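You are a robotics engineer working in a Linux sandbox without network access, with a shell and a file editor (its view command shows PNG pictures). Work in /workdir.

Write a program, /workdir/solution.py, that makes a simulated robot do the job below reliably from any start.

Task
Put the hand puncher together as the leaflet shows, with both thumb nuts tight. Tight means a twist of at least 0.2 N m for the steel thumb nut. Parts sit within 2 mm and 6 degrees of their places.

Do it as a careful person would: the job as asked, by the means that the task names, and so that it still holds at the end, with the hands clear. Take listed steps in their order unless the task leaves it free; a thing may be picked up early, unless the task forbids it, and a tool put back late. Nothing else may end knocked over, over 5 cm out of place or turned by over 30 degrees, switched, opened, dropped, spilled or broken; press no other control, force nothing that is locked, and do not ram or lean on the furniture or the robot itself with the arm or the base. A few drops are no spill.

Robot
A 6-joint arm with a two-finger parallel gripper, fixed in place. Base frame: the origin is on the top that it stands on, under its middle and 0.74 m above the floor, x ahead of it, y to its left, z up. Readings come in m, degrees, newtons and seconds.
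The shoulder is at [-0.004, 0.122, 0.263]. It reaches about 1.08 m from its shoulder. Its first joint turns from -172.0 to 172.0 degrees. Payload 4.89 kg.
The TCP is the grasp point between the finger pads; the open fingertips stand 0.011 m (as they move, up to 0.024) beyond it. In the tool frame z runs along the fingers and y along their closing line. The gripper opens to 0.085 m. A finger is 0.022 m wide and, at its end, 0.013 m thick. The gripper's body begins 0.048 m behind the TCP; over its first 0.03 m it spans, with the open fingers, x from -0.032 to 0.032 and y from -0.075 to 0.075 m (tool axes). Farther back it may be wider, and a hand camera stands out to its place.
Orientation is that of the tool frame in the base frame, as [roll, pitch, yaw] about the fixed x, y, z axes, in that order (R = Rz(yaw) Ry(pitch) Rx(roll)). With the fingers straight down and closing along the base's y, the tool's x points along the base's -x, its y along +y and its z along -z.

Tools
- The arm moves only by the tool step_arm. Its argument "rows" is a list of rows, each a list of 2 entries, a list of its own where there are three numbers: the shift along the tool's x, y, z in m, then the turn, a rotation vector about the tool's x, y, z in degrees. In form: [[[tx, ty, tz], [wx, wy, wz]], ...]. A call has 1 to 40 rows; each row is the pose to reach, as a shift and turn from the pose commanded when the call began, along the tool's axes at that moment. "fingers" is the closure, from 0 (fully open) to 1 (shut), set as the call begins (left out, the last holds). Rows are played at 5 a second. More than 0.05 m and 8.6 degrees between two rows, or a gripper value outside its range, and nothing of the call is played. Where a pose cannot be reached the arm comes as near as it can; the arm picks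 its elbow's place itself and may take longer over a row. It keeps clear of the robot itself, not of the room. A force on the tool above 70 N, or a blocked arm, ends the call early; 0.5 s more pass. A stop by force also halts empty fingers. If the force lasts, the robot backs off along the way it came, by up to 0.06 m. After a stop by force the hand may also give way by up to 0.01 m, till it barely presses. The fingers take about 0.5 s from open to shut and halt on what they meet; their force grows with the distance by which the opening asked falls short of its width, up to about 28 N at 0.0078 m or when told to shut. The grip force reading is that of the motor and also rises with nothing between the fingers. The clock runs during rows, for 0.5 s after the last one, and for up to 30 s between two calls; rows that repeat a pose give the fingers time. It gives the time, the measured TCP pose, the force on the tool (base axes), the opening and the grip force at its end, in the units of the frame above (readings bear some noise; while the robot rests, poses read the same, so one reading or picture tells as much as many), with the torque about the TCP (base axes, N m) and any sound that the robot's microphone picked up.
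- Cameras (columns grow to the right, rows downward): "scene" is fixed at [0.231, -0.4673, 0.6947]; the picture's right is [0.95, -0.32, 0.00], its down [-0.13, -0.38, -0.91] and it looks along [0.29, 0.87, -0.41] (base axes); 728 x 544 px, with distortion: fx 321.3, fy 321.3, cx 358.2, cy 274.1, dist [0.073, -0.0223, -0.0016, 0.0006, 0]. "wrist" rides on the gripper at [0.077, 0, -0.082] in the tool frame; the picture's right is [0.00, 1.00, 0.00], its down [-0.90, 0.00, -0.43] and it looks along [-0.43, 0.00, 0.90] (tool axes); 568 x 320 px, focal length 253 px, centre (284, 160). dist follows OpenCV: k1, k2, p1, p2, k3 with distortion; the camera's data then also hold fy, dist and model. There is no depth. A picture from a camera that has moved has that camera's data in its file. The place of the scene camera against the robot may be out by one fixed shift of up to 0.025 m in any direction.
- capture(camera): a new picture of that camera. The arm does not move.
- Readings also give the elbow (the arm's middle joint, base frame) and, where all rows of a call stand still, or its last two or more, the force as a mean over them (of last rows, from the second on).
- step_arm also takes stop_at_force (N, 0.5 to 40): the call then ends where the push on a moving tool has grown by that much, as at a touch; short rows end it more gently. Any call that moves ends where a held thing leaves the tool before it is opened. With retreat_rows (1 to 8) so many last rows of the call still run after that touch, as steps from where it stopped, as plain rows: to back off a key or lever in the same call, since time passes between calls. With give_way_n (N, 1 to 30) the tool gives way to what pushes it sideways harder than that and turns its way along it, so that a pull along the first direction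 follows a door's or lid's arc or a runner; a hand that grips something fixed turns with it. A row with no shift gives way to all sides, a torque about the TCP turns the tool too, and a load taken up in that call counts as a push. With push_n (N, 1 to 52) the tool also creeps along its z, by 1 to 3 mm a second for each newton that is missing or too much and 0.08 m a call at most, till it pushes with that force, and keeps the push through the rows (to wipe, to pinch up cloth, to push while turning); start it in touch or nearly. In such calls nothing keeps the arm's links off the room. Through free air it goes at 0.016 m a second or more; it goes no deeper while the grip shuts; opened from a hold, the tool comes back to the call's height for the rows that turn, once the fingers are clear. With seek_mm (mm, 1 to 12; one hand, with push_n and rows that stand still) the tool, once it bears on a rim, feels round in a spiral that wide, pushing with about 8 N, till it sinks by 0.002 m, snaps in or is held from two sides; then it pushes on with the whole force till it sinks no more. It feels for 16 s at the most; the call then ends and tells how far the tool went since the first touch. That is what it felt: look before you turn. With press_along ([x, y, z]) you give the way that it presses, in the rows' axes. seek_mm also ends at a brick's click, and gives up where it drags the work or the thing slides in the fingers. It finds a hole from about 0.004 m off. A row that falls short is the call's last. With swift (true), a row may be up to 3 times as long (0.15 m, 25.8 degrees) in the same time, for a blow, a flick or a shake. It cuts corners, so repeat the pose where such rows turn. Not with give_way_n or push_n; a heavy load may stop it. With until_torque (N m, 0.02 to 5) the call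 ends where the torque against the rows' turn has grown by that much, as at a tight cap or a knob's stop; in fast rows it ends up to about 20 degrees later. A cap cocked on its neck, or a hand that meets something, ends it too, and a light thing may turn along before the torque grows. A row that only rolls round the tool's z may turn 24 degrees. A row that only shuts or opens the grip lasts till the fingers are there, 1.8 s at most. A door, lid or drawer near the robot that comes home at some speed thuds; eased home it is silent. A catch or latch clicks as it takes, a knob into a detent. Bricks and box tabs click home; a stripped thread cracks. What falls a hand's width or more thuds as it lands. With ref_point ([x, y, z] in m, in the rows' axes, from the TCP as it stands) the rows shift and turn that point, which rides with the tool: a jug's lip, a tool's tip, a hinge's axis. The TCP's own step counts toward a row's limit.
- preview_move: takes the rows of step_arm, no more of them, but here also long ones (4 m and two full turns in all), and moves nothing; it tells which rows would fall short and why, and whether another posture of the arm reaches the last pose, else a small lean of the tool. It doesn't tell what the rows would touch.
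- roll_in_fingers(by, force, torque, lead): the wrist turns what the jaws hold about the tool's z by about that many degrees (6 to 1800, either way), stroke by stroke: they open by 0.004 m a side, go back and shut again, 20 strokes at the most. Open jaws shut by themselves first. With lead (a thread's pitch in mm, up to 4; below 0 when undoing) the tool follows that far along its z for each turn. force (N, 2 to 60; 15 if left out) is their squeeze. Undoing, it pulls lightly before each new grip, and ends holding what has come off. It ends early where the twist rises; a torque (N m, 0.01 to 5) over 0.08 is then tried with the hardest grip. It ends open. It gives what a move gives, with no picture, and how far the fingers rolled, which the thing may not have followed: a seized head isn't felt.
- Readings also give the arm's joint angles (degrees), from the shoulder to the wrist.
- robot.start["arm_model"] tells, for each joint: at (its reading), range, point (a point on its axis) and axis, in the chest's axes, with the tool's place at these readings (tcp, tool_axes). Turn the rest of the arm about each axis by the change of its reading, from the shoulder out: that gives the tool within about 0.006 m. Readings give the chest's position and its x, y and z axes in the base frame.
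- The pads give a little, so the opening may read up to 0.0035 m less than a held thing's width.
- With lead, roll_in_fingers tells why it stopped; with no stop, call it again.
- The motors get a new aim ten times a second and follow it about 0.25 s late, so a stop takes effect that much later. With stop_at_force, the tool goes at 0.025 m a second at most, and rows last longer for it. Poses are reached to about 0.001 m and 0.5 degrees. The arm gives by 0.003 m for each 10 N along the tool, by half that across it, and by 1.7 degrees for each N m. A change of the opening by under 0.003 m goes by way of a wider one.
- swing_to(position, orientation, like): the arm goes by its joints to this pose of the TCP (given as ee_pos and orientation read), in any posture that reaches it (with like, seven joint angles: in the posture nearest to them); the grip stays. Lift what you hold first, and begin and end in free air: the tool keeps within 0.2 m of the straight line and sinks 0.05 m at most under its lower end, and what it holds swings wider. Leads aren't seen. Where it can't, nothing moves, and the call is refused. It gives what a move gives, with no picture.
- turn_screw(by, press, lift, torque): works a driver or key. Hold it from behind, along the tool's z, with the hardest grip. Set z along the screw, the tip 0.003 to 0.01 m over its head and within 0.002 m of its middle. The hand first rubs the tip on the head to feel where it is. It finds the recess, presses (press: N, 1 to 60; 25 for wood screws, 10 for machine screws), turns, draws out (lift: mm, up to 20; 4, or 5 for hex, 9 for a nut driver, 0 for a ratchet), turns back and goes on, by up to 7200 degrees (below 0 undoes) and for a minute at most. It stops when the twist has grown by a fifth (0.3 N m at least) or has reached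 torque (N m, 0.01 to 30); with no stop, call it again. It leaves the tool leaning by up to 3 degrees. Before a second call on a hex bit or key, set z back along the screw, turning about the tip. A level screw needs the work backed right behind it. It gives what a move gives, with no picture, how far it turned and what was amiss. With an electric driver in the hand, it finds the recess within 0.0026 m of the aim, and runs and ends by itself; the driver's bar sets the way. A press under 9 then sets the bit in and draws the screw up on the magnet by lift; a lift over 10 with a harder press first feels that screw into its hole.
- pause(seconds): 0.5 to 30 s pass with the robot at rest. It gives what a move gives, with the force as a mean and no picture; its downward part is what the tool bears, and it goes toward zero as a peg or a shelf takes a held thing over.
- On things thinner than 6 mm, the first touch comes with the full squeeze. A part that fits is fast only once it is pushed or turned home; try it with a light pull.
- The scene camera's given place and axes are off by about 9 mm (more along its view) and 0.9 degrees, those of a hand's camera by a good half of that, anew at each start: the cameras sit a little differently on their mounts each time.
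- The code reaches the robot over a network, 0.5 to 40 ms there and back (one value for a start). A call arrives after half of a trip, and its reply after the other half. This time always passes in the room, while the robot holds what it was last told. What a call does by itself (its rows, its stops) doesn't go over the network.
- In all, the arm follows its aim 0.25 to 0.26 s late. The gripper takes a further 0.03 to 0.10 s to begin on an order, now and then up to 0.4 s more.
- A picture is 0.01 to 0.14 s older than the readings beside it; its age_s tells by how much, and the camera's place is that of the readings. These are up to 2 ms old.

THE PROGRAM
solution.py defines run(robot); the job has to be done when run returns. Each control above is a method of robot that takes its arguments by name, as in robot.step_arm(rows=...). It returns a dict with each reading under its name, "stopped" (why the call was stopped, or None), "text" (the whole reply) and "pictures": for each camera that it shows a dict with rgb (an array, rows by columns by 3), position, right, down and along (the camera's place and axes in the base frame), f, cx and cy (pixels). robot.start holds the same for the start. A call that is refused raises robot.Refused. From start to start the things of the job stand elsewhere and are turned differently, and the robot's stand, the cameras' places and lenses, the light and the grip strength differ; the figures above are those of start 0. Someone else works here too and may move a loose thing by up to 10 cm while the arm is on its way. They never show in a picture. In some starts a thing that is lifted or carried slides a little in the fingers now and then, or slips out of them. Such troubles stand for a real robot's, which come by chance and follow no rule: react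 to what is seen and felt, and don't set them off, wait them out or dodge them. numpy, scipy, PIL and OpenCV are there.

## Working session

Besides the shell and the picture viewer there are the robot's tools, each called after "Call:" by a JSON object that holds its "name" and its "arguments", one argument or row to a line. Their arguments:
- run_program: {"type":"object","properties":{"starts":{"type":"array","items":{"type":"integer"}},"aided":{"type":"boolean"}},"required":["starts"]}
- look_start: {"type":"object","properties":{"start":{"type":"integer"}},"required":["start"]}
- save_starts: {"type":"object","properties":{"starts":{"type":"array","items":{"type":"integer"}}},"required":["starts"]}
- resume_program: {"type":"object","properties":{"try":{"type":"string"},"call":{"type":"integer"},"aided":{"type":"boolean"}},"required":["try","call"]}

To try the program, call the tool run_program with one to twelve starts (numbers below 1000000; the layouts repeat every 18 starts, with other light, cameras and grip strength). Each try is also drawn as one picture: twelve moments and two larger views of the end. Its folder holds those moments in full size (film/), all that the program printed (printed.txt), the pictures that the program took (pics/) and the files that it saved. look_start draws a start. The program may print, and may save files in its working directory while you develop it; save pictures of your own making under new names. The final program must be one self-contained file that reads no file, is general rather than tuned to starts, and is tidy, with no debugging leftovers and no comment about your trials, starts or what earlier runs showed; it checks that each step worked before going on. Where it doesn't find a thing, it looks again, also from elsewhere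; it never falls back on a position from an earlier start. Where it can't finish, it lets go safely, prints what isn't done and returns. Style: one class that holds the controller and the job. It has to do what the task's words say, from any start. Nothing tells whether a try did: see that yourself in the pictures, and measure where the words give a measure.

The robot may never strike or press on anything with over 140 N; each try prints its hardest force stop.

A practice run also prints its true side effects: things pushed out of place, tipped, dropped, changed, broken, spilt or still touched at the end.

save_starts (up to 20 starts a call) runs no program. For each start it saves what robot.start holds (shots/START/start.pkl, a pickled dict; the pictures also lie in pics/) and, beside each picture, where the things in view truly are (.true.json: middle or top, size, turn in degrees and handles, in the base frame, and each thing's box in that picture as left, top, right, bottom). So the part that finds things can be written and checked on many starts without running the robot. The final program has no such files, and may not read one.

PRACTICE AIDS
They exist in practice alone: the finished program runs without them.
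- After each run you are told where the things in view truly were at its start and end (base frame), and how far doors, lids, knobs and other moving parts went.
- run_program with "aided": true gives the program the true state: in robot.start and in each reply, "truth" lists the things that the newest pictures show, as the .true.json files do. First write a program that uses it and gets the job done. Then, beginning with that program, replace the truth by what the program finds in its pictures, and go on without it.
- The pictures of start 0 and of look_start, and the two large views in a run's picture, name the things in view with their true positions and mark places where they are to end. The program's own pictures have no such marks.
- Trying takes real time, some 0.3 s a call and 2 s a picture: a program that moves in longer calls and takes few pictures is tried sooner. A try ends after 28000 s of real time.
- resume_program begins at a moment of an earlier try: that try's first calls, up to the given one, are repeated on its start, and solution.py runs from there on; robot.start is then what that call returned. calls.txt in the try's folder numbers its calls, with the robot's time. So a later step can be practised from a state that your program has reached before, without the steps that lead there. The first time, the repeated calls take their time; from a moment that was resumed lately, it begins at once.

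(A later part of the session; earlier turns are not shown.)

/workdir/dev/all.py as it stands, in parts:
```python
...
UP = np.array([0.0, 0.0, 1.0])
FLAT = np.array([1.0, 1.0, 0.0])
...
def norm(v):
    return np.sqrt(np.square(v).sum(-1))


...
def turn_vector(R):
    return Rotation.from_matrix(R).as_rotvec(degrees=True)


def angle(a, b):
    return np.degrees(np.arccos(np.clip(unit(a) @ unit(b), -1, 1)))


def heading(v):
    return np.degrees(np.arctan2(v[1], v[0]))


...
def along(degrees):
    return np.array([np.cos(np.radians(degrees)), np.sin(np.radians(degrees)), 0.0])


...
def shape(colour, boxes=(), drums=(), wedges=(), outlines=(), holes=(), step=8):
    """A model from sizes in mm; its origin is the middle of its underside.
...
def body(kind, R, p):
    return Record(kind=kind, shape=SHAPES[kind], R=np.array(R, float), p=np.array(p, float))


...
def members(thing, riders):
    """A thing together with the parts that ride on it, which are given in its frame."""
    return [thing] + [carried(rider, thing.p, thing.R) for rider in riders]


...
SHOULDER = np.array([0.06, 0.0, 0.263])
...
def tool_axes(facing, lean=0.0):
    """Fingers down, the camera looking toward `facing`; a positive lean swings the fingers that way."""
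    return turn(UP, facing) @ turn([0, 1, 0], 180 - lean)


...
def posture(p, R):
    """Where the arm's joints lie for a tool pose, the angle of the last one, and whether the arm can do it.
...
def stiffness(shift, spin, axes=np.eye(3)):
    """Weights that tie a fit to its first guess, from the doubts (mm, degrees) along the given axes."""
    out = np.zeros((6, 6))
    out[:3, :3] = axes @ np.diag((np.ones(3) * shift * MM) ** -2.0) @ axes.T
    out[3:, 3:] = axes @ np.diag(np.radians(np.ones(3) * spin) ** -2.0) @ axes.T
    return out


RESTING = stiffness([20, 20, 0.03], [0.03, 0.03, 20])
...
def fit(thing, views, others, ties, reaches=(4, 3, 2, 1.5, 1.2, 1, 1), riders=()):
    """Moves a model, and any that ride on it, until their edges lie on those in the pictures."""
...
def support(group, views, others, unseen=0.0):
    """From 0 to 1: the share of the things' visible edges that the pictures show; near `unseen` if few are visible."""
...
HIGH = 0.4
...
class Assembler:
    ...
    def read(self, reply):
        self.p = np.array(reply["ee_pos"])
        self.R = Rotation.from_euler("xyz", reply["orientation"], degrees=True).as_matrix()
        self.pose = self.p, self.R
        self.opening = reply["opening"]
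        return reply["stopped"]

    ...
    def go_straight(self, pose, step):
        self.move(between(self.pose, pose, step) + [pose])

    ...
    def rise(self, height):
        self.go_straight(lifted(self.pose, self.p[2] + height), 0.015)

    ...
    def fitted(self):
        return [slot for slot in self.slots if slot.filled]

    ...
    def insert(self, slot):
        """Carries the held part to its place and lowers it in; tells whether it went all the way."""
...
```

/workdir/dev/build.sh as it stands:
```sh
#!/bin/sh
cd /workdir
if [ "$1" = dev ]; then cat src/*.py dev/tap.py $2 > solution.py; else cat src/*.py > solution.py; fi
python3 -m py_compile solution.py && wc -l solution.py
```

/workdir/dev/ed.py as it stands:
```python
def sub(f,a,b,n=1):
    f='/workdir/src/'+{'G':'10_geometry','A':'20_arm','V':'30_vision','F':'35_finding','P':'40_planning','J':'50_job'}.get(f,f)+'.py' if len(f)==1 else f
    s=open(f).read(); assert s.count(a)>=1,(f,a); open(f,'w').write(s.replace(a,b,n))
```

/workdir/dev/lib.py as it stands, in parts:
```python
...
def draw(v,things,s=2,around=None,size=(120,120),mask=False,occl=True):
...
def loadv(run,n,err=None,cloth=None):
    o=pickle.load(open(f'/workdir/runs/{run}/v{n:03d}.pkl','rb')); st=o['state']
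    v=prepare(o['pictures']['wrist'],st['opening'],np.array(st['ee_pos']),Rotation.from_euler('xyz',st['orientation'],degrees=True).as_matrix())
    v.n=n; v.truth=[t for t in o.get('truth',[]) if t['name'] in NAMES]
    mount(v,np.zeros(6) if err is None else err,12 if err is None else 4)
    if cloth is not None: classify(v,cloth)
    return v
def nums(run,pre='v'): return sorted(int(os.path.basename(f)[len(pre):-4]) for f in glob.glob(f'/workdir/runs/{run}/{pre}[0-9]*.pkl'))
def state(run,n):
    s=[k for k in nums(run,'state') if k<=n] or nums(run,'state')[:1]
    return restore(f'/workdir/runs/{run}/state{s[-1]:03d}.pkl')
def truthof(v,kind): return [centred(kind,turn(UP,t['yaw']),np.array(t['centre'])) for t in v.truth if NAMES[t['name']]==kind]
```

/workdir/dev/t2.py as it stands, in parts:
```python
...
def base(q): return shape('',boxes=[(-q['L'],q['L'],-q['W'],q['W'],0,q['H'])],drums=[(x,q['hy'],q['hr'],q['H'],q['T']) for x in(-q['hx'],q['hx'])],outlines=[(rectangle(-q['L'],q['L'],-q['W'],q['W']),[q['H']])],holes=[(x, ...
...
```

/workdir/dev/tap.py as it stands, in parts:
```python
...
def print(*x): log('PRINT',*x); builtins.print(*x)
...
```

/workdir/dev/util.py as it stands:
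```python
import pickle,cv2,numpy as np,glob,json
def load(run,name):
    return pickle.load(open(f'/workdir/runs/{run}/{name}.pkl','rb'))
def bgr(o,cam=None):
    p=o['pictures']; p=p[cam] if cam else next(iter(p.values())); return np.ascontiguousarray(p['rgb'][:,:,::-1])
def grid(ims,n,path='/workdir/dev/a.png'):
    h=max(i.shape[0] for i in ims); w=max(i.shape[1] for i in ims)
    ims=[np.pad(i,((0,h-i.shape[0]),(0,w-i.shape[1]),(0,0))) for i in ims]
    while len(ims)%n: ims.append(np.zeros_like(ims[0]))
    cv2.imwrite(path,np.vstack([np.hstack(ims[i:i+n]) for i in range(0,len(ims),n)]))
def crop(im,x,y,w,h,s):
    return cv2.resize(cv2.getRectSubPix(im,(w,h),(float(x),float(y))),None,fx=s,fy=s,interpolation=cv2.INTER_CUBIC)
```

```bash
cd /workdir && grep -v route runs/029_start120/log.txt | cut -c1-200 | awk '{n=substr($1,2)+0} n>=140 && n<=265'; tail -8 runs/029_start118/log.txt | cut -c1-250
```

```text
#145 310s locate_base support 0.94 base t0/0 d[-0.5 -1.1 -0.1] y0.1 cpu0
#145 310s seated ok | support 0.92 colour 0.79 strip t1/0 d[0.2 -0.5 -0.4] y-0.3 off [ 0.38 -0.04  0.08] cpu0
#151 322s inspect bar 0.81 t0/0 d[-0.5 -0.2 -0.0] y-0.2 r0.93 cpu1
#151 322s choose_grasp direct True lean 0 slant 0 open 72 cost 0.21 cpu0
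#159 335s see_held [-0.29 -0.28 -0.13] [-0.04  0.73 -0.07] model: bar t0/0 d[-0.0 0.3 -0.0] y-0.1 open 58.0 cpu0
#159 335s pick support 0.75 open 58.0 cpu0
#163 346s see_held [-0.09 -0.18 -0.19] [-0.01  0.51 -0.09] model: bar t0/0 d[-0.1 -0.9 0.6] y-0.0 open 58.0 cpu0
#163 346s locate_base support 0.86 !!base t0/0 d[0.3 6.4 -0.1] y-0.0 cpu0
#167 369s     step_arm seek None  [0.4 0.5 1.6]
#169 387s     step_arm seek None  [-1.2  1.1  0.7]
#171 405s     step_arm seek None  [0.1 0.7 3. ]
#172 406s lower_into False [ 4.62  6.78 21.77] cpu0
#176 412s see_held [ 0.26 -0.1  -0.89] [-0.03  0.4   0.05] model: bar t0/0 d[0.6 -0.5 -1.3] y-0.2 open 58.0 cpu0
#176 412s locate_base support 0.94 !!base t0/0 d[0.4 6.4 -0.1] y-0.1 cpu0
#180 435s     step_arm seek None  [0.2 0.4 0.5]
#182 453s     step_arm seek None  [0.2 1.4 2.8]
#184 471s     step_arm seek None  [0.4 0.2 4.2]
#185 472s lower_into False [ 6.24 -3.31 20.37] cpu0
#190 489s set_down at [ 409.92 -515.2    -2.11] tilt 0 low -2.3 cpu0
#197 501s inspect bar 0.76 t0/0 d[0.4 0.3 1.3] y0.0 r0.66 cpu1
#197 501s choose_grasp direct True lean 0 slant 0 open 72 cost 0.25 cpu0
#205 514s see_held [ 0.47 -0.2   0.97] [-0.    0.76 -0.06] model: bar t1/0 d[0.7 0.1 1.2] y-0.0 open 57.6 cpu0
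#205 514s pick support 0.76 open 57.6 cpu0
#208 523s see_held [ 0.88 -0.09  0.23] [-0.02  0.33  0.06] model: bar t0/1 d[0.5 0.4 1.4] y0.1 open 57.6 cpu0
#208 523s locate_base support 0.97 base t0/0 d[-0.1 -0.3 -0.1] y-0.0 cpu0
#212 534s     step_arm seek stopped in row 2: it sank and bears again, or is held from two sides;   [ 0.4  0.  -0.8]
#213 535s lower_into True [-0.69 -0.4   1.07] cpu0
#220 544s locate_base support 0.88 base t0/0 d[-0.6 -0.1 -0.1] y0.1 cpu0
#220 544s seated ok | support 0.85 colour 0.99 bar t1/0 d[-0.4 0.3 0.7] y-0.8 off [-0.47 -0.47  0.73] cpu0
#224 553s inspect nut 0.70 t0/0 d[0.5 -0.0 -0.6] r0.58 cpu2
#224 553s choose_grasp direct True lean 0 slant 0 open 41 cost 0.01 cpu0
#232 566s see_held [-0.53 -0.07  0.27] [-0.01 -0.98 -0.  ] model: nut t0/1 d[0.5 -0.1 -0.6] open 26.9 cpu0
#232 566s pick support 0.72 open 26.9 cpu0
#235 573s see_held [-0.75 -0.03  0.97] [ 0.01 -0.95  0.  ] model: nut t0/1 d[0.5 -0.1 -0.2] open 26.9 cpu0
#235 573s locate_base support 0.93 base t0/0 d[-0.9 -0.9 -0.1] y0.1 cpu0
#238 580s lower_into True [0.74 0.7  7.53] cpu0
#239 639s     roll_in_fingers  None 1120.0 [0.3 0.8 0.4]
#240 716s     roll_in_fingers  the twist at the wrist rose to the torque asked for 1032.0 [-0.2  0.8 -0.3]
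#246 724s locate_base support 0.91 base t0/0 d[-0.6 -0.8 -0.1] y-0.5 cpu0
#246 724s seated ok | support 0.80 colour 0.96 nut t1/0 d[0.2 -0.2 -0.5] off [ 0.81  0.32 -0.84] cpu0
#250 732s inspect nut 0.70 t0/0 d[-1.3 -0.7 -0.6] r0.80 cpu2
#250 732s choose_grasp direct True lean 0 slant 0 open 41 cost 0.01 cpu0
#258 745s see_held [ 0.57  0.01 -0.99] [-0.01  1.38  0.  ] model: nut t0/1 d[0.2 0.5 -0.6] open 26.1 cpu0
#258 745s pick support 0.62 open 26.1 cpu0
#261 753s see_held [-1.63  0.07  1.55] [ 0.02 -1.97  0.  ] model: nut t0/1 d[0.1 0.2 -0.3] open 26.1 cpu0
#261 753s locate_base support 0.86 base t0/0 d[0.4 -2.1 -0.1] y-0.8 cpu0
#265 764s     step_arm seek stopped in row 2: it sank and bears again, or is held from two sides;   [0.3 0.7 0.5]
#406 1244s locate_base support 0.86 base t0/0 d[-0.3 0.1 -0.1] y0.7 cpu0
#410 1257s lower_into True [-0.24 -0.02  0.06] cpu0
#416 1265s     SOUND ['out of reach, approached as far as the arm can: row 8 (row 8: the arm would meet the robot']
#417 1265s locate_base support 0.91 base t0/0 d[-0.3 -0.3 -0.1] y0.7 cpu0
#417 1265s seated ok | support 0.84 colour 0.77 pin t2/0 d[0.2 -0.1 -0.7] off [ 0.58 -0.32 -0.81] cpu0
#419 1268s     SOUND ['out of reach, approached as far as the arm can: row 3 (row 3: the arm would meet the robot']
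#419 1268s PRINT The hand could not withdraw: the arm fell short of its aim.
#419 1268s PRINT The hand puncher is assembled and both nuts are tight.
```

View /workdir/dev/leaf0.png

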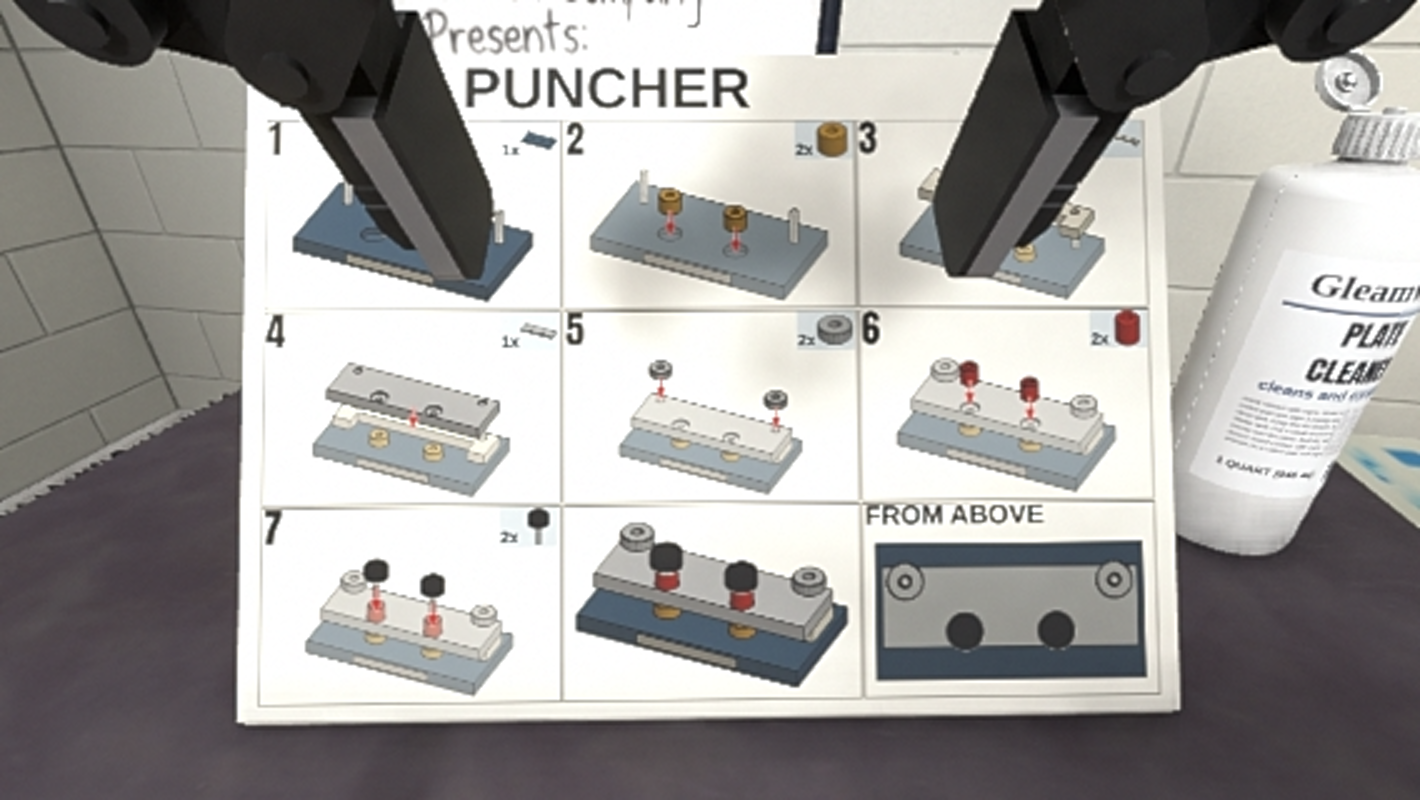

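```bash
cd /workdir/dev && cat > t55.py <<'E'
from lib import *
run='029_start120'; n=163
a=state(run,151); v=loadv(run,n,a.mount_error,a.cloth)
bar=[t for t in truthof(v,'bar')][0]; T=truthof(v,'base')[0]
others=a.scenery+[t for t in a.loose if t.kind!='bar']+[bar]
riders=a.fitted()
print((a.base.p-T.p)*1000)
ims=[]
for ties,reaches in ((RESTING,(4,3,2,1.5,1.2,1,1)),(stiffness([2,2,.03],[.03,.03,2]),(4,3,2,1.5,1.2,1,1)),(stiffness([1,1,.03],[.03,.03,1]),(4,3,2,1.5,1.2,1,1)),(RESTING,(2,1.5,1.2,1,1))):
    b=fit(a.base,[v],others,ties,reaches,riders=riders); print((b.p-T.p)*1000,support(members(b,riders),[v],others,unseen=1))
    ims.append(draw(v,members(b,riders)+[bar],s=1.5))
cv2.imwrite('a.png',np.vstack([ims[0],ims[2]]))
E
python3 t55.py
```

```text
[-0.547 -1.092 -0.08 ]
[ 0.289  6.345 -0.08 ] 0.8611272466066036
[ 0.007 -1.112 -0.08 ] 0.9338178912097006
[-0.023 -0.998 -0.08 ] 0.9338113377906289
[ 0.027 -1.112 -0.08 ] 0.9338133470066489
```

View /workdir/dev/a.png

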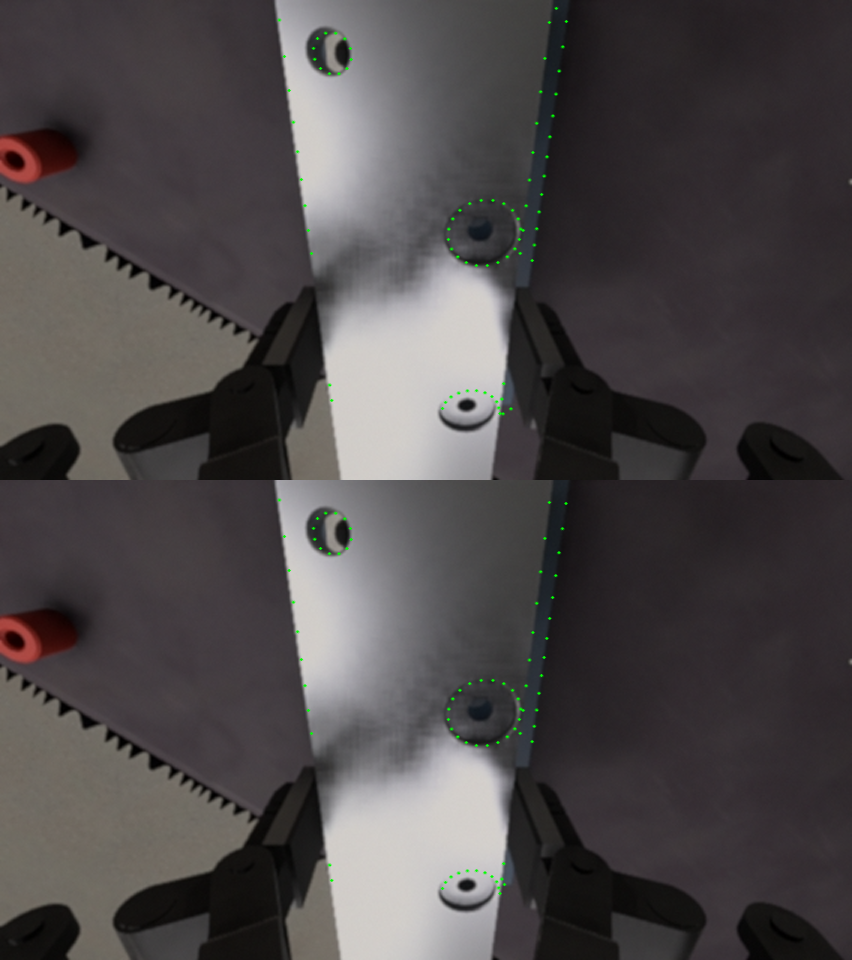

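```bash
cd /workdir/dev && cat > /tmp/e.py <<'E'
from ed import sub
sub('J','''        base = fit(self.base, views, others, RESTING, riders=riders)
        if support''','''        base = fit(self.base, views, others, stiffness([1, 1, 0.03], [0.03, 0.03, 1]), riders=riders)
        if support''')
E
PYTHONPATH=. python3 /tmp/e.py; grep -h "meet the robot" ../runs/02*/log.txt | cut -c1-60; grep -l "meet the robot" ../runs/02*/log.txt; cat > t56.py <<'E'
from lib import *
for run in ('029_start118',):
  for n in nums(run)[-3:]:
    o=pickle.load(open(f'/workdir/runs/{run}/v{n:03d}.pkl','rb')); st=o['state']
    p=np.array(st['ee_pos']); R=Rotation.from_euler('xyz',st['orientation'],degrees=True).as_matrix(); A=posture(p,R)
    print(n,p,angle(R[:,2],-UP),heading(R[:,2]),'room %.3f span %.3f roll %.0f'%(A.room,A.span,A.roll),np.array(A.joints).round(3).tolist(),st.get('joint angles'))
    print([l for l in st['text'].split('\n') if 'meet' in l])
E
python3 t56.py; tail -5 ../runs/029_start118/calls.txt | cut -c1-600
```

```text
#213 727s     SOUND ['out of reach, approached as far as the
#416 1265s     SOUND ['out of reach, approached as far as th
#419 1268s     SOUND ['out of reach, approached as far as th
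../runs/021_start82/log.txt
../runs/029_start118/log.txt
406 [ 0.292 -0.287  0.125] 0.6708179410997193 -4.965679503648468 room 0.072 span 0.263 roll 86 [[0.289, -0.287, 0.367], [0.259, -0.191, 0.367], [0.131, -0.231, 0.367], [0.065, -0.016, 0.688]] [-72.8, 2.3, 0.0, 142.7, 145.2, 89.4, 85.6]
[]
415 [ 0.266 -0.296  0.136] 0.2828424252775733 156.69982546672114 room 0.066 span 0.263 roll 81 [[0.267, -0.297, 0.378], [0.244, -0.199, 0.378], [0.114, -0.23, 0.378], [0.059, 0.004, 0.688]] [-76.9, -0.6, 0.0, 142.8, 142.1, 90.2, 81.4]
[]
417 [ 0.228 -0.312  0.102] 36.800116651299845 21.333061971491194 room 0.080 span 0.261 roll 46 [[0.093, -0.365, 0.296], [0.118, -0.277, 0.337], [-0.01, -0.24, 0.337], [0.042, -0.062, 0.683]] [-106.4, 8.7, 0.0, 143.1, 127.2, 61.7, 45.9]
["out of reach, approached as far as the arm can: row 8 (row 8: the arm would meet the robot's body; short by 0.005 m and 3.0 degrees)"]
415 1263.1 s capture
416 1265.4 s step_arm
417 1265.4 s capture
418 1266.6 s step_arm
419 1267.7 s step_arm
```

```bash
cd /workdir/dev && cat > t57.py <<'E'
from lib import *
rows=[]
for f in glob.glob('/workdir/runs/02[0-9]_start*/v*.pkl'):
    s=int(f.split('start')[1].split('/')[0])%18
    try: st=pickle.load(open(f,'rb'))['state']
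    except Exception: continue
    p=np.array(st['ee_pos']); R=Rotation.from_euler('xyz',st['orientation'],degrees=True).as_matrix(); A=posture(p,R)
    if A.span<.275 or 'meet' in st['text']: rows.append((round(A.span,3),round(A.room,3),f[14:],p.round(3).tolist(),round(angle(R[:,2],-UP)),A.joints[2].round(3).tolist(),st['joint angles'],'meet' in st['text']))
rows.sort()
print(len(rows))
for r in rows[:25]: print(*r)
for r in rows:
    if r[-1]: print(*r)
E
python3 t57.py; grep -B3 -A3 "meet the robot" ../runs/021_start82/log.txt | cut -c1-200
```

```text
348
0.185 0.015 029_start122/v190.pkl [0.35, 0.123, 0.027] 0 [0.245, -0.007, 0.269] [-2.3, 20.9, 0.0, 154.2, 175.0, 89.9, 87.2] False
0.185 0.015 029_start122/v192.pkl [0.35, 0.123, 0.027] 0 [0.245, -0.007, 0.269] [-2.3, 20.9, 0.0, 154.2, 175.0, 89.9, 87.3] False
0.202 0.02 021_start75/v272.pkl [0.377, -0.04, 0.089] 0 [0.221, -0.101, 0.331] [-32.0, 3.4, 0.0, 151.8, 155.1, 90.1, 104.2] False
0.202 0.02 024_start93/v395.pkl [0.377, -0.038, 0.09] 0 [0.222, -0.1, 0.331] [-31.6, 3.4, 0.0, 151.7, 155.2, 90.0, 105.2] False
0.203 0.021 028_start111/v370.pkl [0.378, -0.04, 0.09] 0 [0.221, -0.102, 0.332] [-32.2, 3.4, 0.0, 151.7, 155.0, 89.8, -75.5] False
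0.205 0.023 029_start126/v360.pkl [0.372, 0.082, 0.09] 0 [0.25, -0.034, 0.332] [-10.0, 3.6, 0.0, 151.3, 155.0, 89.9, 144.5] False
0.207 0.025 020_start72/v217.pkl [0.373, 0.083, 0.09] 0 [0.252, -0.032, 0.332] [-9.6, 3.9, 0.0, 151.1, 155.1, 90.0, -50.3] False
0.207 0.026 028_start108/v209.pkl [0.375, 0.082, 0.089] 0 [0.253, -0.033, 0.331] [-9.7, 4.3, 0.0, 150.9, 155.3, 89.9, -64.8] False
0.21 0.029 024_start90/v213.pkl [0.376, 0.084, 0.089] 0 [0.256, -0.033, 0.332] [-9.5, 4.3, 0.0, 150.5, 154.7, 89.9, 69.9] False
0.221 0.044 024_start94/v451.pkl [0.388, -0.094, 0.074] 0 [0.226, -0.135, 0.316] [-39.1, 9.8, 0.0, 149.0, 158.8, 90.0, -66.5] False
0.222 0.046 024_start94/v593.pkl [0.39, -0.096, 0.074] 0 [0.226, -0.137, 0.315] [-39.5, 10.2, 0.0, 148.8, 159.3, 89.7, -66.4] False
0.222 0.046 024_start94/v664.pkl [0.391, -0.096, 0.073] 0 [0.228, -0.137, 0.315] [-39.2, 10.4, 0.0, 148.7, 159.3, 89.8, -66.4] False
0.223 0.049 028_start111/v262.pkl [0.407, 0.009, 0.059] 0 [0.264, -0.08, 0.301] [-21.4, 14.0, 0.0, 148.7, 162.8, 89.8, -89.9] False
0.224 0.048 024_start94/v380.pkl [0.392, -0.097, 0.073] 0 [0.229, -0.138, 0.315] [-39.2, 10.5, 0.0, 148.5, 159.1, 90.0, -66.2] False
0.224 0.05 021_start75/v091.pkl [0.408, 0.009, 0.06] 0 [0.265, -0.08, 0.301] [-21.1, 14.0, 0.0, 148.6, 163.0, 90.1, 10.3] False
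0.224 0.051 024_start93/v280.pkl [0.408, 0.009, 0.059] 0 [0.266, -0.08, 0.301] [-21.1, 14.2, 0.0, 148.5, 162.8, 90.1, 80.3] False
0.225 0.042 024_start94/v524.pkl [0.275, -0.191, 0.088] 15 [0.172, -0.18, 0.336] [-58.2, 4.9, 0.0, 148.4, 144.7, 102.3, -54.8] False
0.226 0.047 024_start93/v483.pkl [0.404, 0.013, 0.084] 0 [0.263, -0.077, 0.326] [-20.8, 7.8, 0.0, 148.2, 156.1, 89.9, 62.7] False
0.226 0.052 020_start75/v169.pkl [0.41, 0.009, 0.06] 0 [0.267, -0.08, 0.302] [-21.1, 14.0, 0.0, 148.2, 162.4, 89.8, 125.3] False
0.228 0.05 021_start75/v445.pkl [0.407, 0.011, 0.084] 0 [0.265, -0.079, 0.326] [-21.2, 8.0, 0.0, 147.8, 155.8, 89.7, -139.1] False
0.229 0.019 027_start100/v358.pkl [0.294, -0.296, 0.179] 15 [0.097, -0.185, 0.392] [-78.7, -10.4, 0.0, 147.8, 149.3, 81.1, -37.3] False
0.229 0.049 027_start103/v408.pkl [0.406, -0.009, 0.089] 0 [0.259, -0.09, 0.331] [-24.4, 6.9, 0.0, 147.7, 154.5, 89.8, -36.9] False
0.23 0.05 029_start121/v235.pkl [0.406, -0.01, 0.088] 0 [0.261, -0.09, 0.331] [-24.1, 7.0, 0.0, 147.5, 154.4, 90.3, -111.8] False
0.23 0.051 028_start111/v453.pkl [0.407, 0.011, 0.084] 0 [0.267, -0.078, 0.326] [-20.7, 8.1, 0.0, 147.6, 155.6, 90.2, -118.4] False
0.231 0.051 024_start85/v177.pkl [0.406, -0.01, 0.087] 0 [0.261, -0.091, 0.329] [-24.2, 7.4, 0.0, 147.5, 154.6, 90.1, -111.9] False
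0.261 0.08 029_start118/v417.pkl [0.228, -0.312, 0.102] 37 [-0.01, -0.24, 0.337] [-106.4, 8.7, 0.0, 143.1, 127.2, 61.7, 45.9] True
#206 637s     roll_in_fingers  None 1080.0 [ 0.5 -0.2 -0.4]
#207 697s     roll_in_fingers  None 900.0 [ 0.  -0.7 -0.8]
#208 719s     roll_in_fingers  None 143.0 [ 0.3 -0.5 -0.7]
#213 727s     SOUND ['out of reach, approached as far as the arm can: row 9 (row 9: the arm would meet the robot']
#213 727s PRINT Setback: the arm fell short of its aim.
#222 741s overview base t0/0 d[-0.0 -0.2 -0.1] y0.2, board 0.85 t0/0 d[0.9 0.5 -0.5] y0.3, leaflet 0.87 t0/0 d[0.8 -2.9 -0.5] y0.0 cpu2
#226 749s locate_base support 0.90 base t0/0 d[-0.4 -0.7 -0.1] y0.1 cpu0
```

```bash
cd /workdir/runs/029_start118 && ls film | head -20; python3 -c "
import cv2
im=cv2.imread('film.png'); print(im.shape)
h,w=im.shape[:2]
cv2.imwrite('/workdir/dev/a.png',cv2.resize(im,None,fx=1100/w,fy=1100/w,interpolation=cv2.INTER_AREA))"
```

```text
00_0s.png
01_26s.png
02_84s.png
03_110s.png
04_150s.png
05_213s.png
06_280s.png
07_423s.png
08_613s.png
09_818s.png
10_1175s.png
11_1268s.png
(1000, 1280, 3)
```

View /workdir/dev/a.png

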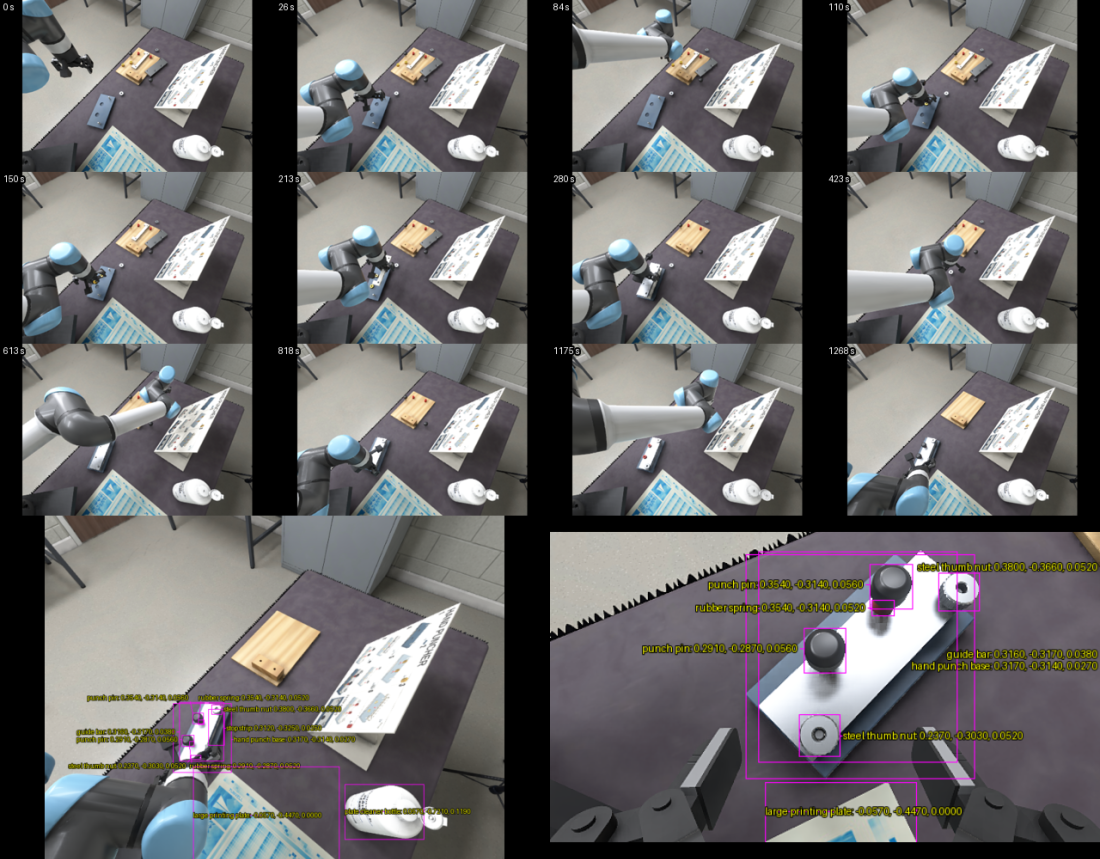

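```bash
cd /workdir && ls shots | head -30 | tr '\n' ' '; python3 - <<'E'
import pickle,glob,numpy as np
for f in sorted(glob.glob('/workdir/shots/*/start.pkl'),key=lambda f:int(f.split('/')[-2]))[:18]:
    s=pickle.load(open(f,'rb')); c=s['pictures']['scene']; print(f.split('/')[-2],np.round(c['position'],3),np.round(c['along'],2),np.round(s['ee_pos'],2))
print(s.keys())
E
cat dev/lab4.py | head -30
```

```text
0 1 10 11 12 13 14 15 16 17 2 3 4 5 6 7 8 9 0 [ 0.231 -0.467  0.695] [ 0.29  0.87 -0.41] [0.43 0.34 0.32]
1 [0.231 0.476 0.684] [ 0.29 -0.64 -0.71] [ 0.38 -0.32  0.35]
2 [ 0.41  -0.624  0.525] [ 0.27  0.7  -0.66] [0.46 0.16 0.31]
3 [0.24  0.632 0.684] [ 0.54 -0.48 -0.69] [ 0.43 -0.36  0.26]
4 [ 0.399 -0.47   0.687] [-0.02  0.79 -0.61] [0.4  0.26 0.27]
5 [0.072 0.625 0.692] [ 0.57 -0.65 -0.49] [ 0.52 -0.34  0.27]
6 [ 0.071 -0.623  0.693] [ 0.56  0.7  -0.44] [ 0.52 -0.01  0.33]
7 [ 0.078 -0.483  0.691] [ 0.73  0.46 -0.5 ] [0.56 0.09 0.3 ]
8 [ 0.224 -0.624  0.683] [ 0.11  0.7  -0.71] [ 0.49 -0.02  0.25]
9 [ 0.396 -0.642  0.673] [-0.12  0.21 -0.97] [ 0.16 -0.54  0.31]
10 [ 0.076 -0.638  0.525] [ 0.68  0.33 -0.65] [ 0.42 -0.12  0.27]
11 [ 0.392 -0.638  0.515] [-0.21  0.3  -0.93] [ 0.28 -0.48  0.29]
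12 [0.408 0.467 0.693] [ 0.23 -0.87 -0.44] [ 0.53 -0.19  0.32]
13 [0.24  0.621 0.537] [ 0.53 -0.77 -0.35] [0.52 0.17 0.35]
14 [ 0.076 -0.476  0.696] [ 0.68  0.64 -0.37] [0.41 0.27 0.32]
15 [0.417 0.626 0.527] [ 0.46 -0.64 -0.61] [0.43 0.1  0.32]
16 [ 0.07  -0.63   0.685] [ 0.53  0.54 -0.65] [ 0.46 -0.14  0.3 ]
17 [0.417 0.62  0.535] [ 0.45 -0.81 -0.39] [ 0.53 -0.23  0.29]
dict_keys(['stopped', 'text', 'time_s', 'ee_pos', 'orientation', 'ft_force', 'wrist_torque', 'opening', 'grip_force', 'joint angles', 'elbow', 'chest position', 'chest axes', 'pictures', 'arm_model'])

import glob
def lower_lab(self, slot, end):
    for off in [(0,0),(1,0),(0,1),(-1,0),(0,-1),(1.6,0),(0,1.6),(-1.6,0),(0,-1.6),(2.5,0),(0,2.5),(-2.5,0),(0,-2.5),(3.5,0)]:
        e=shifted(end,np.r_[off,0]*MM)
        self.settle(shifted(e, (slot.depth + LONGEST_SLIDE) * UP))
        self.feel(e[0]-0.003*UP,4,MM)
        a=(self.p-end[0])*1000; f=np.array(TAP.state['ft_force'])
        self.look(); t=versus(carried(self.held,*self.pose),True)
        st=self.play([self.pose]*2,push_n=6,seek_mm=3,press_along=(-UP@self.R).tolist())
        b=(self.p-end[0])*1000
        self.feel(np.r_[self.p[:2],end[0][2]-.003],4,MM)
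        c=(self.p-end[0])*1000
        self.look(); t2=versus(carried(self.held,*self.pose),True)
        log('LAB',off,a,f,b,c,t,t2)
        self.feel(np.r_[self.p[:2], end[0][2] + slot.depth + 0.012], 15, 0.003)
    raise Done
Assembler.lower_into=lower_lab

class Done(Exception): pass
def assemble(self):
    self.slots=[s for s in self.slots if s.kind=='nut']
    try: self.install(self.slots[0])
    except Done: pass
Assembler.assemble=assemble
```

```bash
cd /workdir && cat > dev/lab6.py <<'E'

def run(robot):
    a=Assembler(robot)
    a.rise(0.4-a.p[2])
    a.go_straight((0.45*along(-40)+0.3*UP,tool_axes(-40)),0.04)
    o=open('map.txt','w')
    for z in (0.06,0.12,0.2,0.3):
      for r in (0.36,0.40,0.45,0.52):
        for lean in (0,):
          line=''
          for way in (-50,-60,-70,-80,-90,-100,-110,-120):
            pose=(r*along(way)+z*UP,tool_axes(way,lean)); A=posture(*pose)
            mid=(r*along(-40)+z*UP,tool_axes(-40,lean))
            rows=[[((p-a.p)@a.R).tolist(),turn_vector(a.R.T@R).tolist()] for p,R in (mid,(r*along(way/2-20)+z*UP,tool_axes(way/2-20,lean)),pose)]
            t=robot.preview_move(rows=rows)['text']
            builtins.print(z,r,way,A.joints[2].round(3),'room %.3f'%A.room,repr(t[:300]),file=o,flush=True)
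E
dev/build.sh dev dev/lab6.py
```

```text
1810 solution.py
```

Call:
{"name": "run_program", "arguments": {
  "starts": [10,0],
  "aided": true
}}

```text
start 10: the program ran to its end; ended at 7 s after 130 calls; force stops 0; side effects: none; picture: runs/030_start10/film.png
truly, at the start (base frame, m): hand punch base middle [0.317, -0.317, 0.027], turned 157.0 degrees; stop strip middle [0.674, -0.615, 0.016], turned 136.0 degrees; guide bar middle [0.589, -0.719, 0.013], turned -55.0 degrees; punch die middle [0.66, -0.538, 0.018], turned -36.0 degrees; rubber spring middle [0.741, -0.608, 0.019], turned -41.0 degrees; punch pin middle [0.47, -0.651, 0.024], turned -24.0 degrees; punch die middle [0.646, -0.474, 0.018], turned -159.0 degrees; rubber spring middle [0.691, -0.696, 0.019], turned 102.0 degrees; punch pin middle [0.726, -0.544, 0.033], turned -178.0 degrees; steel thumb nut middle [0.763, -0.764, 0.008], turned -103.0 degrees; steel thumb nut middle [0.413, -0.442, 0.008], turned -99.0 degrees
truly, at the end (base frame, m): hand punch base middle [0.317, -0.317, 0.027], turned 157.0 degrees; stop strip middle [0.674, -0.615, 0.016], turned 136.0 degrees; guide bar middle [0.589, -0.719, 0.013], turned -55.0 degrees; punch die middle [0.66, -0.538, 0.018], turned -36.0 degrees; rubber spring middle [0.741, -0.608, 0.019], turned -41.0 degrees; punch pin middle [0.47, -0.651, 0.024], turned -24.0 degrees; punch die middle [0.646, -0.474, 0.018], turned -159.0 degrees; rubber spring middle [0.691, -0.696, 0.019], turned 102.0 degrees; punch pin middle [0.726, -0.544, 0.033], turned -178.0 degrees; steel thumb nut middle [0.763, -0.764, 0.008], turned -103.0 degrees; steel thumb nut middle [0.413, -0.442, 0.008], turned -99.0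 degrees

start 0: the program ran to its end; ended at 10 s after 130 calls; force stops 0; side effects: none; picture: runs/030_start0/film.png
truly, at the start (base frame, m): hand punch base middle [0.455, 0.092, 0.027], turned 171.0 degrees; stop strip middle [0.936, 0.106, 0.016], turned 177.0 degrees; guide bar middle [0.974, -0.001, 0.016], turned 162.0 degrees; punch die middle [0.801, -0.056, 0.009], turned -116.0 degrees; rubber spring middle [0.584, -0.001, 0.01], turned -10.0 degrees; punch pin middle [0.955, 0.212, 0.024], turned -128.0 degrees; punch die middle [1.091, 0.12, 0.009], turned -179.0 degrees; rubber spring middle [0.669, 0.118, 0.01], turned -77.0 degrees; punch pin middle [0.833, 0.208, 0.016], turned 176.0 degrees; steel thumb nut middle [0.692, -0.003, 0.008], turned 80.0 degrees; steel thumb nut middle [0.616, 0.134, 0.008], turned 78.0 degrees
truly, at the end (base frame, m): hand punch base middle [0.455, 0.092, 0.027], turned 171.0 degrees; stop strip middle [0.936, 0.106, 0.016], turned 177.0 degrees; guide bar middle [0.974, -0.001, 0.016], turned 162.0 degrees; punch die middle [0.801, -0.056, 0.009], turned -116.0 degrees; rubber spring middle [0.584, -0.001, 0.01], turned -10.0 degrees; punch pin middle [0.955, 0.212, 0.024], turned -128.0 degrees; punch die middle [1.091, 0.12, 0.009], turned -179.0 degrees; steel thumb nut middle [0.692, -0.003, 0.008], turned 80.0 degrees; plate cleaner bottle middle [0.55, -0.37, 0.119], turned -165.0 degrees; large printing plate middle [0.275, -0.257, 0.0], turned -180.0 degrees
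```

```bash
cd /workdir && head -3 runs/030_start10/map.txt; for s in 10 0; do echo $s; python3 - <<E
import re
L=open('runs/030_start$s/map.txt').read().split('\n')[:-1]
for i in range(0,len(L),8):
    print(' '.join(L[i].split()[:2]),' '.join(('X' if 'meet' in l else 'f' if 'short by' in l else '.')+re.sub(r'\s+',' ',l[l.index('['):l.index(']')+1]) if ('meet' in l and (k==0 or 'meet' not in L[i+k-1])) else ('X' if 'meet' in l else '.') for k,l in enumerate(L[i:i+8])))
E
done
```

```text
0.06 0.36 -50 [ 0.09 -0.19  0.3 ] room 0.026 'every row is in reach'
0.06 0.36 -60 [ 0.05 -0.21  0.3 ] room 0.036 'every row is in reach'
0.06 0.36 -70 [ 0.01 -0.21  0.3 ] room 0.047 'every row is in reach'
10
0.06 0.36 . . . X[-0.03 -0.21 0.3 ] X X X X
0.06 0.4 . . . . X[-0.07 -0.25 0.3 ] X X X
0.06 0.45 . . . . X[-0.08 -0.3 0.3 ] X X X
0.06 0.52 . . . . X[-0.09 -0.38 0.3 ] X X X
0.12 0.36 . . . X[-0.03 -0.21 0.36] X X X X
0.12 0.4 . . . X[-0.03 -0.26 0.36] X X X X
0.12 0.45 . . . . X[-0.08 -0.3 0.36] X X X
0.12 0.52 . . . . X[-0.09 -0.38 0.36] X X X
0.2 0.36 . . . X[-0.03 -0.21 0.44] X X X X
0.2 0.4 . . . X[-0.03 -0.26 0.44] X X X X
0.2 0.45 . . . . . X[-0.13 -0.28 0.44] X X
0.2 0.52 . . . . . X[-0.15 -0.36 0.44] X X
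0.3 0.36 . . . X[-0.03 -0.21 0.54] X X X X
0.3 0.4 . . . X[-0.03 -0.26 0.54] X X X X
0.3 0.45 . . . . X[-0.08 -0.3 0.54] X X X
0.3 0.52 . . . . . X[-0.15 -0.36 0.54] X X
0
0.06 0.36 . . . X[-0.03 -0.21 0.3 ] X X X X
0.06 0.4 . . . . X[-0.07 -0.25 0.3 ] X X X
0.06 0.45 . . . . X[-0.08 -0.3 0.3 ] X X X
0.06 0.52 . . . . X[-0.09 -0.38 0.3 ] X X X
0.12 0.36 . . . X[-0.03 -0.21 0.36] X X X X
0.12 0.4 . . . X[-0.03 -0.26 0.36] X X X X
0.12 0.45 . . . . X[-0.08 -0.3 0.36] X X X
0.12 0.52 . . . . X[-0.09 -0.38 0.36] X X X
0.2 0.36 . . . X[-0.03 -0.21 0.44] X X X X
0.2 0.4 . . . X[-0.03 -0.26 0.44] X X X X
0.2 0.45 . . . . X[-0.08 -0.3 0.44] X X X
0.2 0.52 . . . . . X[-0.15 -0.36 0.44] X X
0.3 0.36 . . . X[-0.03 -0.21 0.54] X X X X
0.3 0.4 . . . X[-0.03 -0.26 0.54] X X X X
0.3 0.45 . . . . X[-0.08 -0.3 0.54] X X X
0.3 0.52 . . . . . X[-0.15 -0.36 0.54] X X
```

```bash
cd /workdir/dev && cat > /tmp/e.py <<'E'
from ed import sub
sub('A','''    room = norm((knuckle - SHOULDER) * FLAT) - np.interp(knuckle[2], [0.16, 0.21], [0.29, 0.17])
''','''    room = min(norm((knuckle - SHOULDER) * FLAT) - np.interp(knuckle[2], [0.16, 0.21], [0.29, 0.17]), knuckle[0] - 0.005)
''')
sub('A','''how far the wrist keeps off the robot's stand.''','''how far the wrist keeps off the robot's body.''')
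sub('J','''else -15, 20, -50, 60, -90):''','''else -15, 20, -55, 60):''')
E
PYTHONPATH=. python3 /tmp/e.py; cd ..; dev/build.sh dev; python3 - <<'E'
import sys; sys.path.insert(0,'dev')
from lib import *
for way in (-55,-60,-65,-70,60): print(way,[round(posture(r*along(way)+HIGH*UP,tool_axes(way)).room,3) for r in (.42,.5,.6,.82)])
E
grep -v route runs/029_start117/log.txt | cut -c1-200 | sed -n 3,22p;  grep -v route runs/029_start124/log.txt | cut -c1-200 | grep -B3 -A4 "open 59.9"
```

```text
1794 solution.py
-55 [np.float64(0.09), np.float64(0.13), np.float64(0.182), np.float64(0.304)]
-60 [np.float64(0.067), np.float64(0.099), np.float64(0.144), np.float64(0.248)]
-65 [np.float64(0.043), np.float64(0.069), np.float64(0.105), np.float64(0.19)]
-70 [np.float64(0.019), np.float64(0.037), np.float64(0.064), np.float64(0.131)]
60 [np.float64(0.1), np.float64(0.183), np.float64(0.286), np.float64(0.455)]
#31 50s survey board 0.77 t0/0 d[0.2 0.9 -0.5] y0.3, leaflet 0.86 t0/0 d[0.9 -3.3 -0.5] y0.2, strip 0.90 t0/0 d[0.3 0.3 -0.5] y0.1, bar 0.74 t11/12 d[-0.6 -0.6 -0.1] y-0.0, spring 0.82 t0/0 d[1.0 -0.4
#35 88s inspect !!die 0.71 t84/90 d[-0.8 -0.6 -1.1] r1.09 cpu2
#35 88s choose_grasp direct False lean 42 slant 54 open 36 cost 2.41 cpu1
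#43 106s see_held [-0.25 -0.08 -0.67] [-0.01  3.45 -0.01] model: die t96/90 d[-0.3 0.0 -0.8] open 21.4 cpu0
#43 106s pick support 0.48 open 21.4 cpu0
#48 121s set_down at [ 648.43 -298.47   10.25] tilt 82 low -0.3 cpu1
#53 130s inspect die 0.76 t87/90 d[0.7 0.2 -0.0] r0.72 cpu1
#53 130s choose_grasp direct False lean 60 slant 27 open 36 cost 2.28 cpu1
#61 148s see_held [-1.34 -0.04  1.19] [-0.02  0.96  0.01] model: die t86/90 d[0.8 0.0 0.1] open 21.5 cpu0
#61 148s pick support 0.59 open 21.5 cpu0
#65 158s set_down at [ 655.29 -294.6     1.73] tilt 0 low 2.5 cpu0
#70 167s inspect !!die 0.66 t0/90 d[-3.2 -2.2 -2.5] r0.72 cpu1
#70 167s choose_grasp direct True lean 0 slant 0 open 36 cost 0.01 cpu0
#76 177s see_held [ 0.28  0.   -0.71] [-0.01  1.52  0.  ] model: !!die t0/180 d[-0.1 0.0 -0.4] open 21.0 cpu0
#76 177s pick support 0.74 open 21.0 cpu0
#79 185s see_held [-0.61 -0.03  0.51] [ 0.01  1.15 -0.  ] model: !!die t0/180 d[0.3 0.1 -0.3] open 21.0 cpu0
#79 185s locate_base support 0.89 base t0/0 d[0.6 0.4 -0.1] y0.4 cpu0
#81 191s     step_arm seek stopped in row 2: it sank and bears again, or is held from two sides;   [ 0.7 -0.5  1.6]
#82 192s lower_into True [-0.76  0.26 -0.55] cpu0
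#89 202s locate_base support 0.87 base t0/0 d[0.7 -0.0 -0.1] y0.4 cpu0
#111 246s seated ok | support 0.89 colour 0.87 strip t1/0 d[-0.5 -0.5 -0.3] y-0.7 off [0.74 0.44 0.17] cpu0
#118 263s inspect bar 0.80 t1/0 d[-0.5 0.5 0.8] y-0.1 r1.08 cpu1
#118 263s choose_grasp direct False lean 27 slant 27 open 78 cost 6.12 cpu2
#126 283s see_held [ 0.25 -0.02  2.5 ] [-0.04 -0.87 -0.13] model: bar t0/0 d[-1.2 -2.1 0.7] y-6.2 open 59.9 cpu0
#126 283s pick support 0.15 open 59.9 cpu0
#131 300s set_down at [ 689.31 -319.15    2.13] tilt 0 low 1.8 cpu0
#138 311s inspect bar 0.79 t1/0 d[-1.3 -0.7 0.7] y-0.1 r0.76 cpu1
#138 311s choose_grasp direct True lean 1 slant 0 open 72 cost 0.10 cpu0
#146 324s see_held [-0.55  0.19  1.25] [0.05 0.47 0.21] model: bar t1/0 d[-0.9 -0.9 0.7] y0.2 open 58.0 cpu0
```

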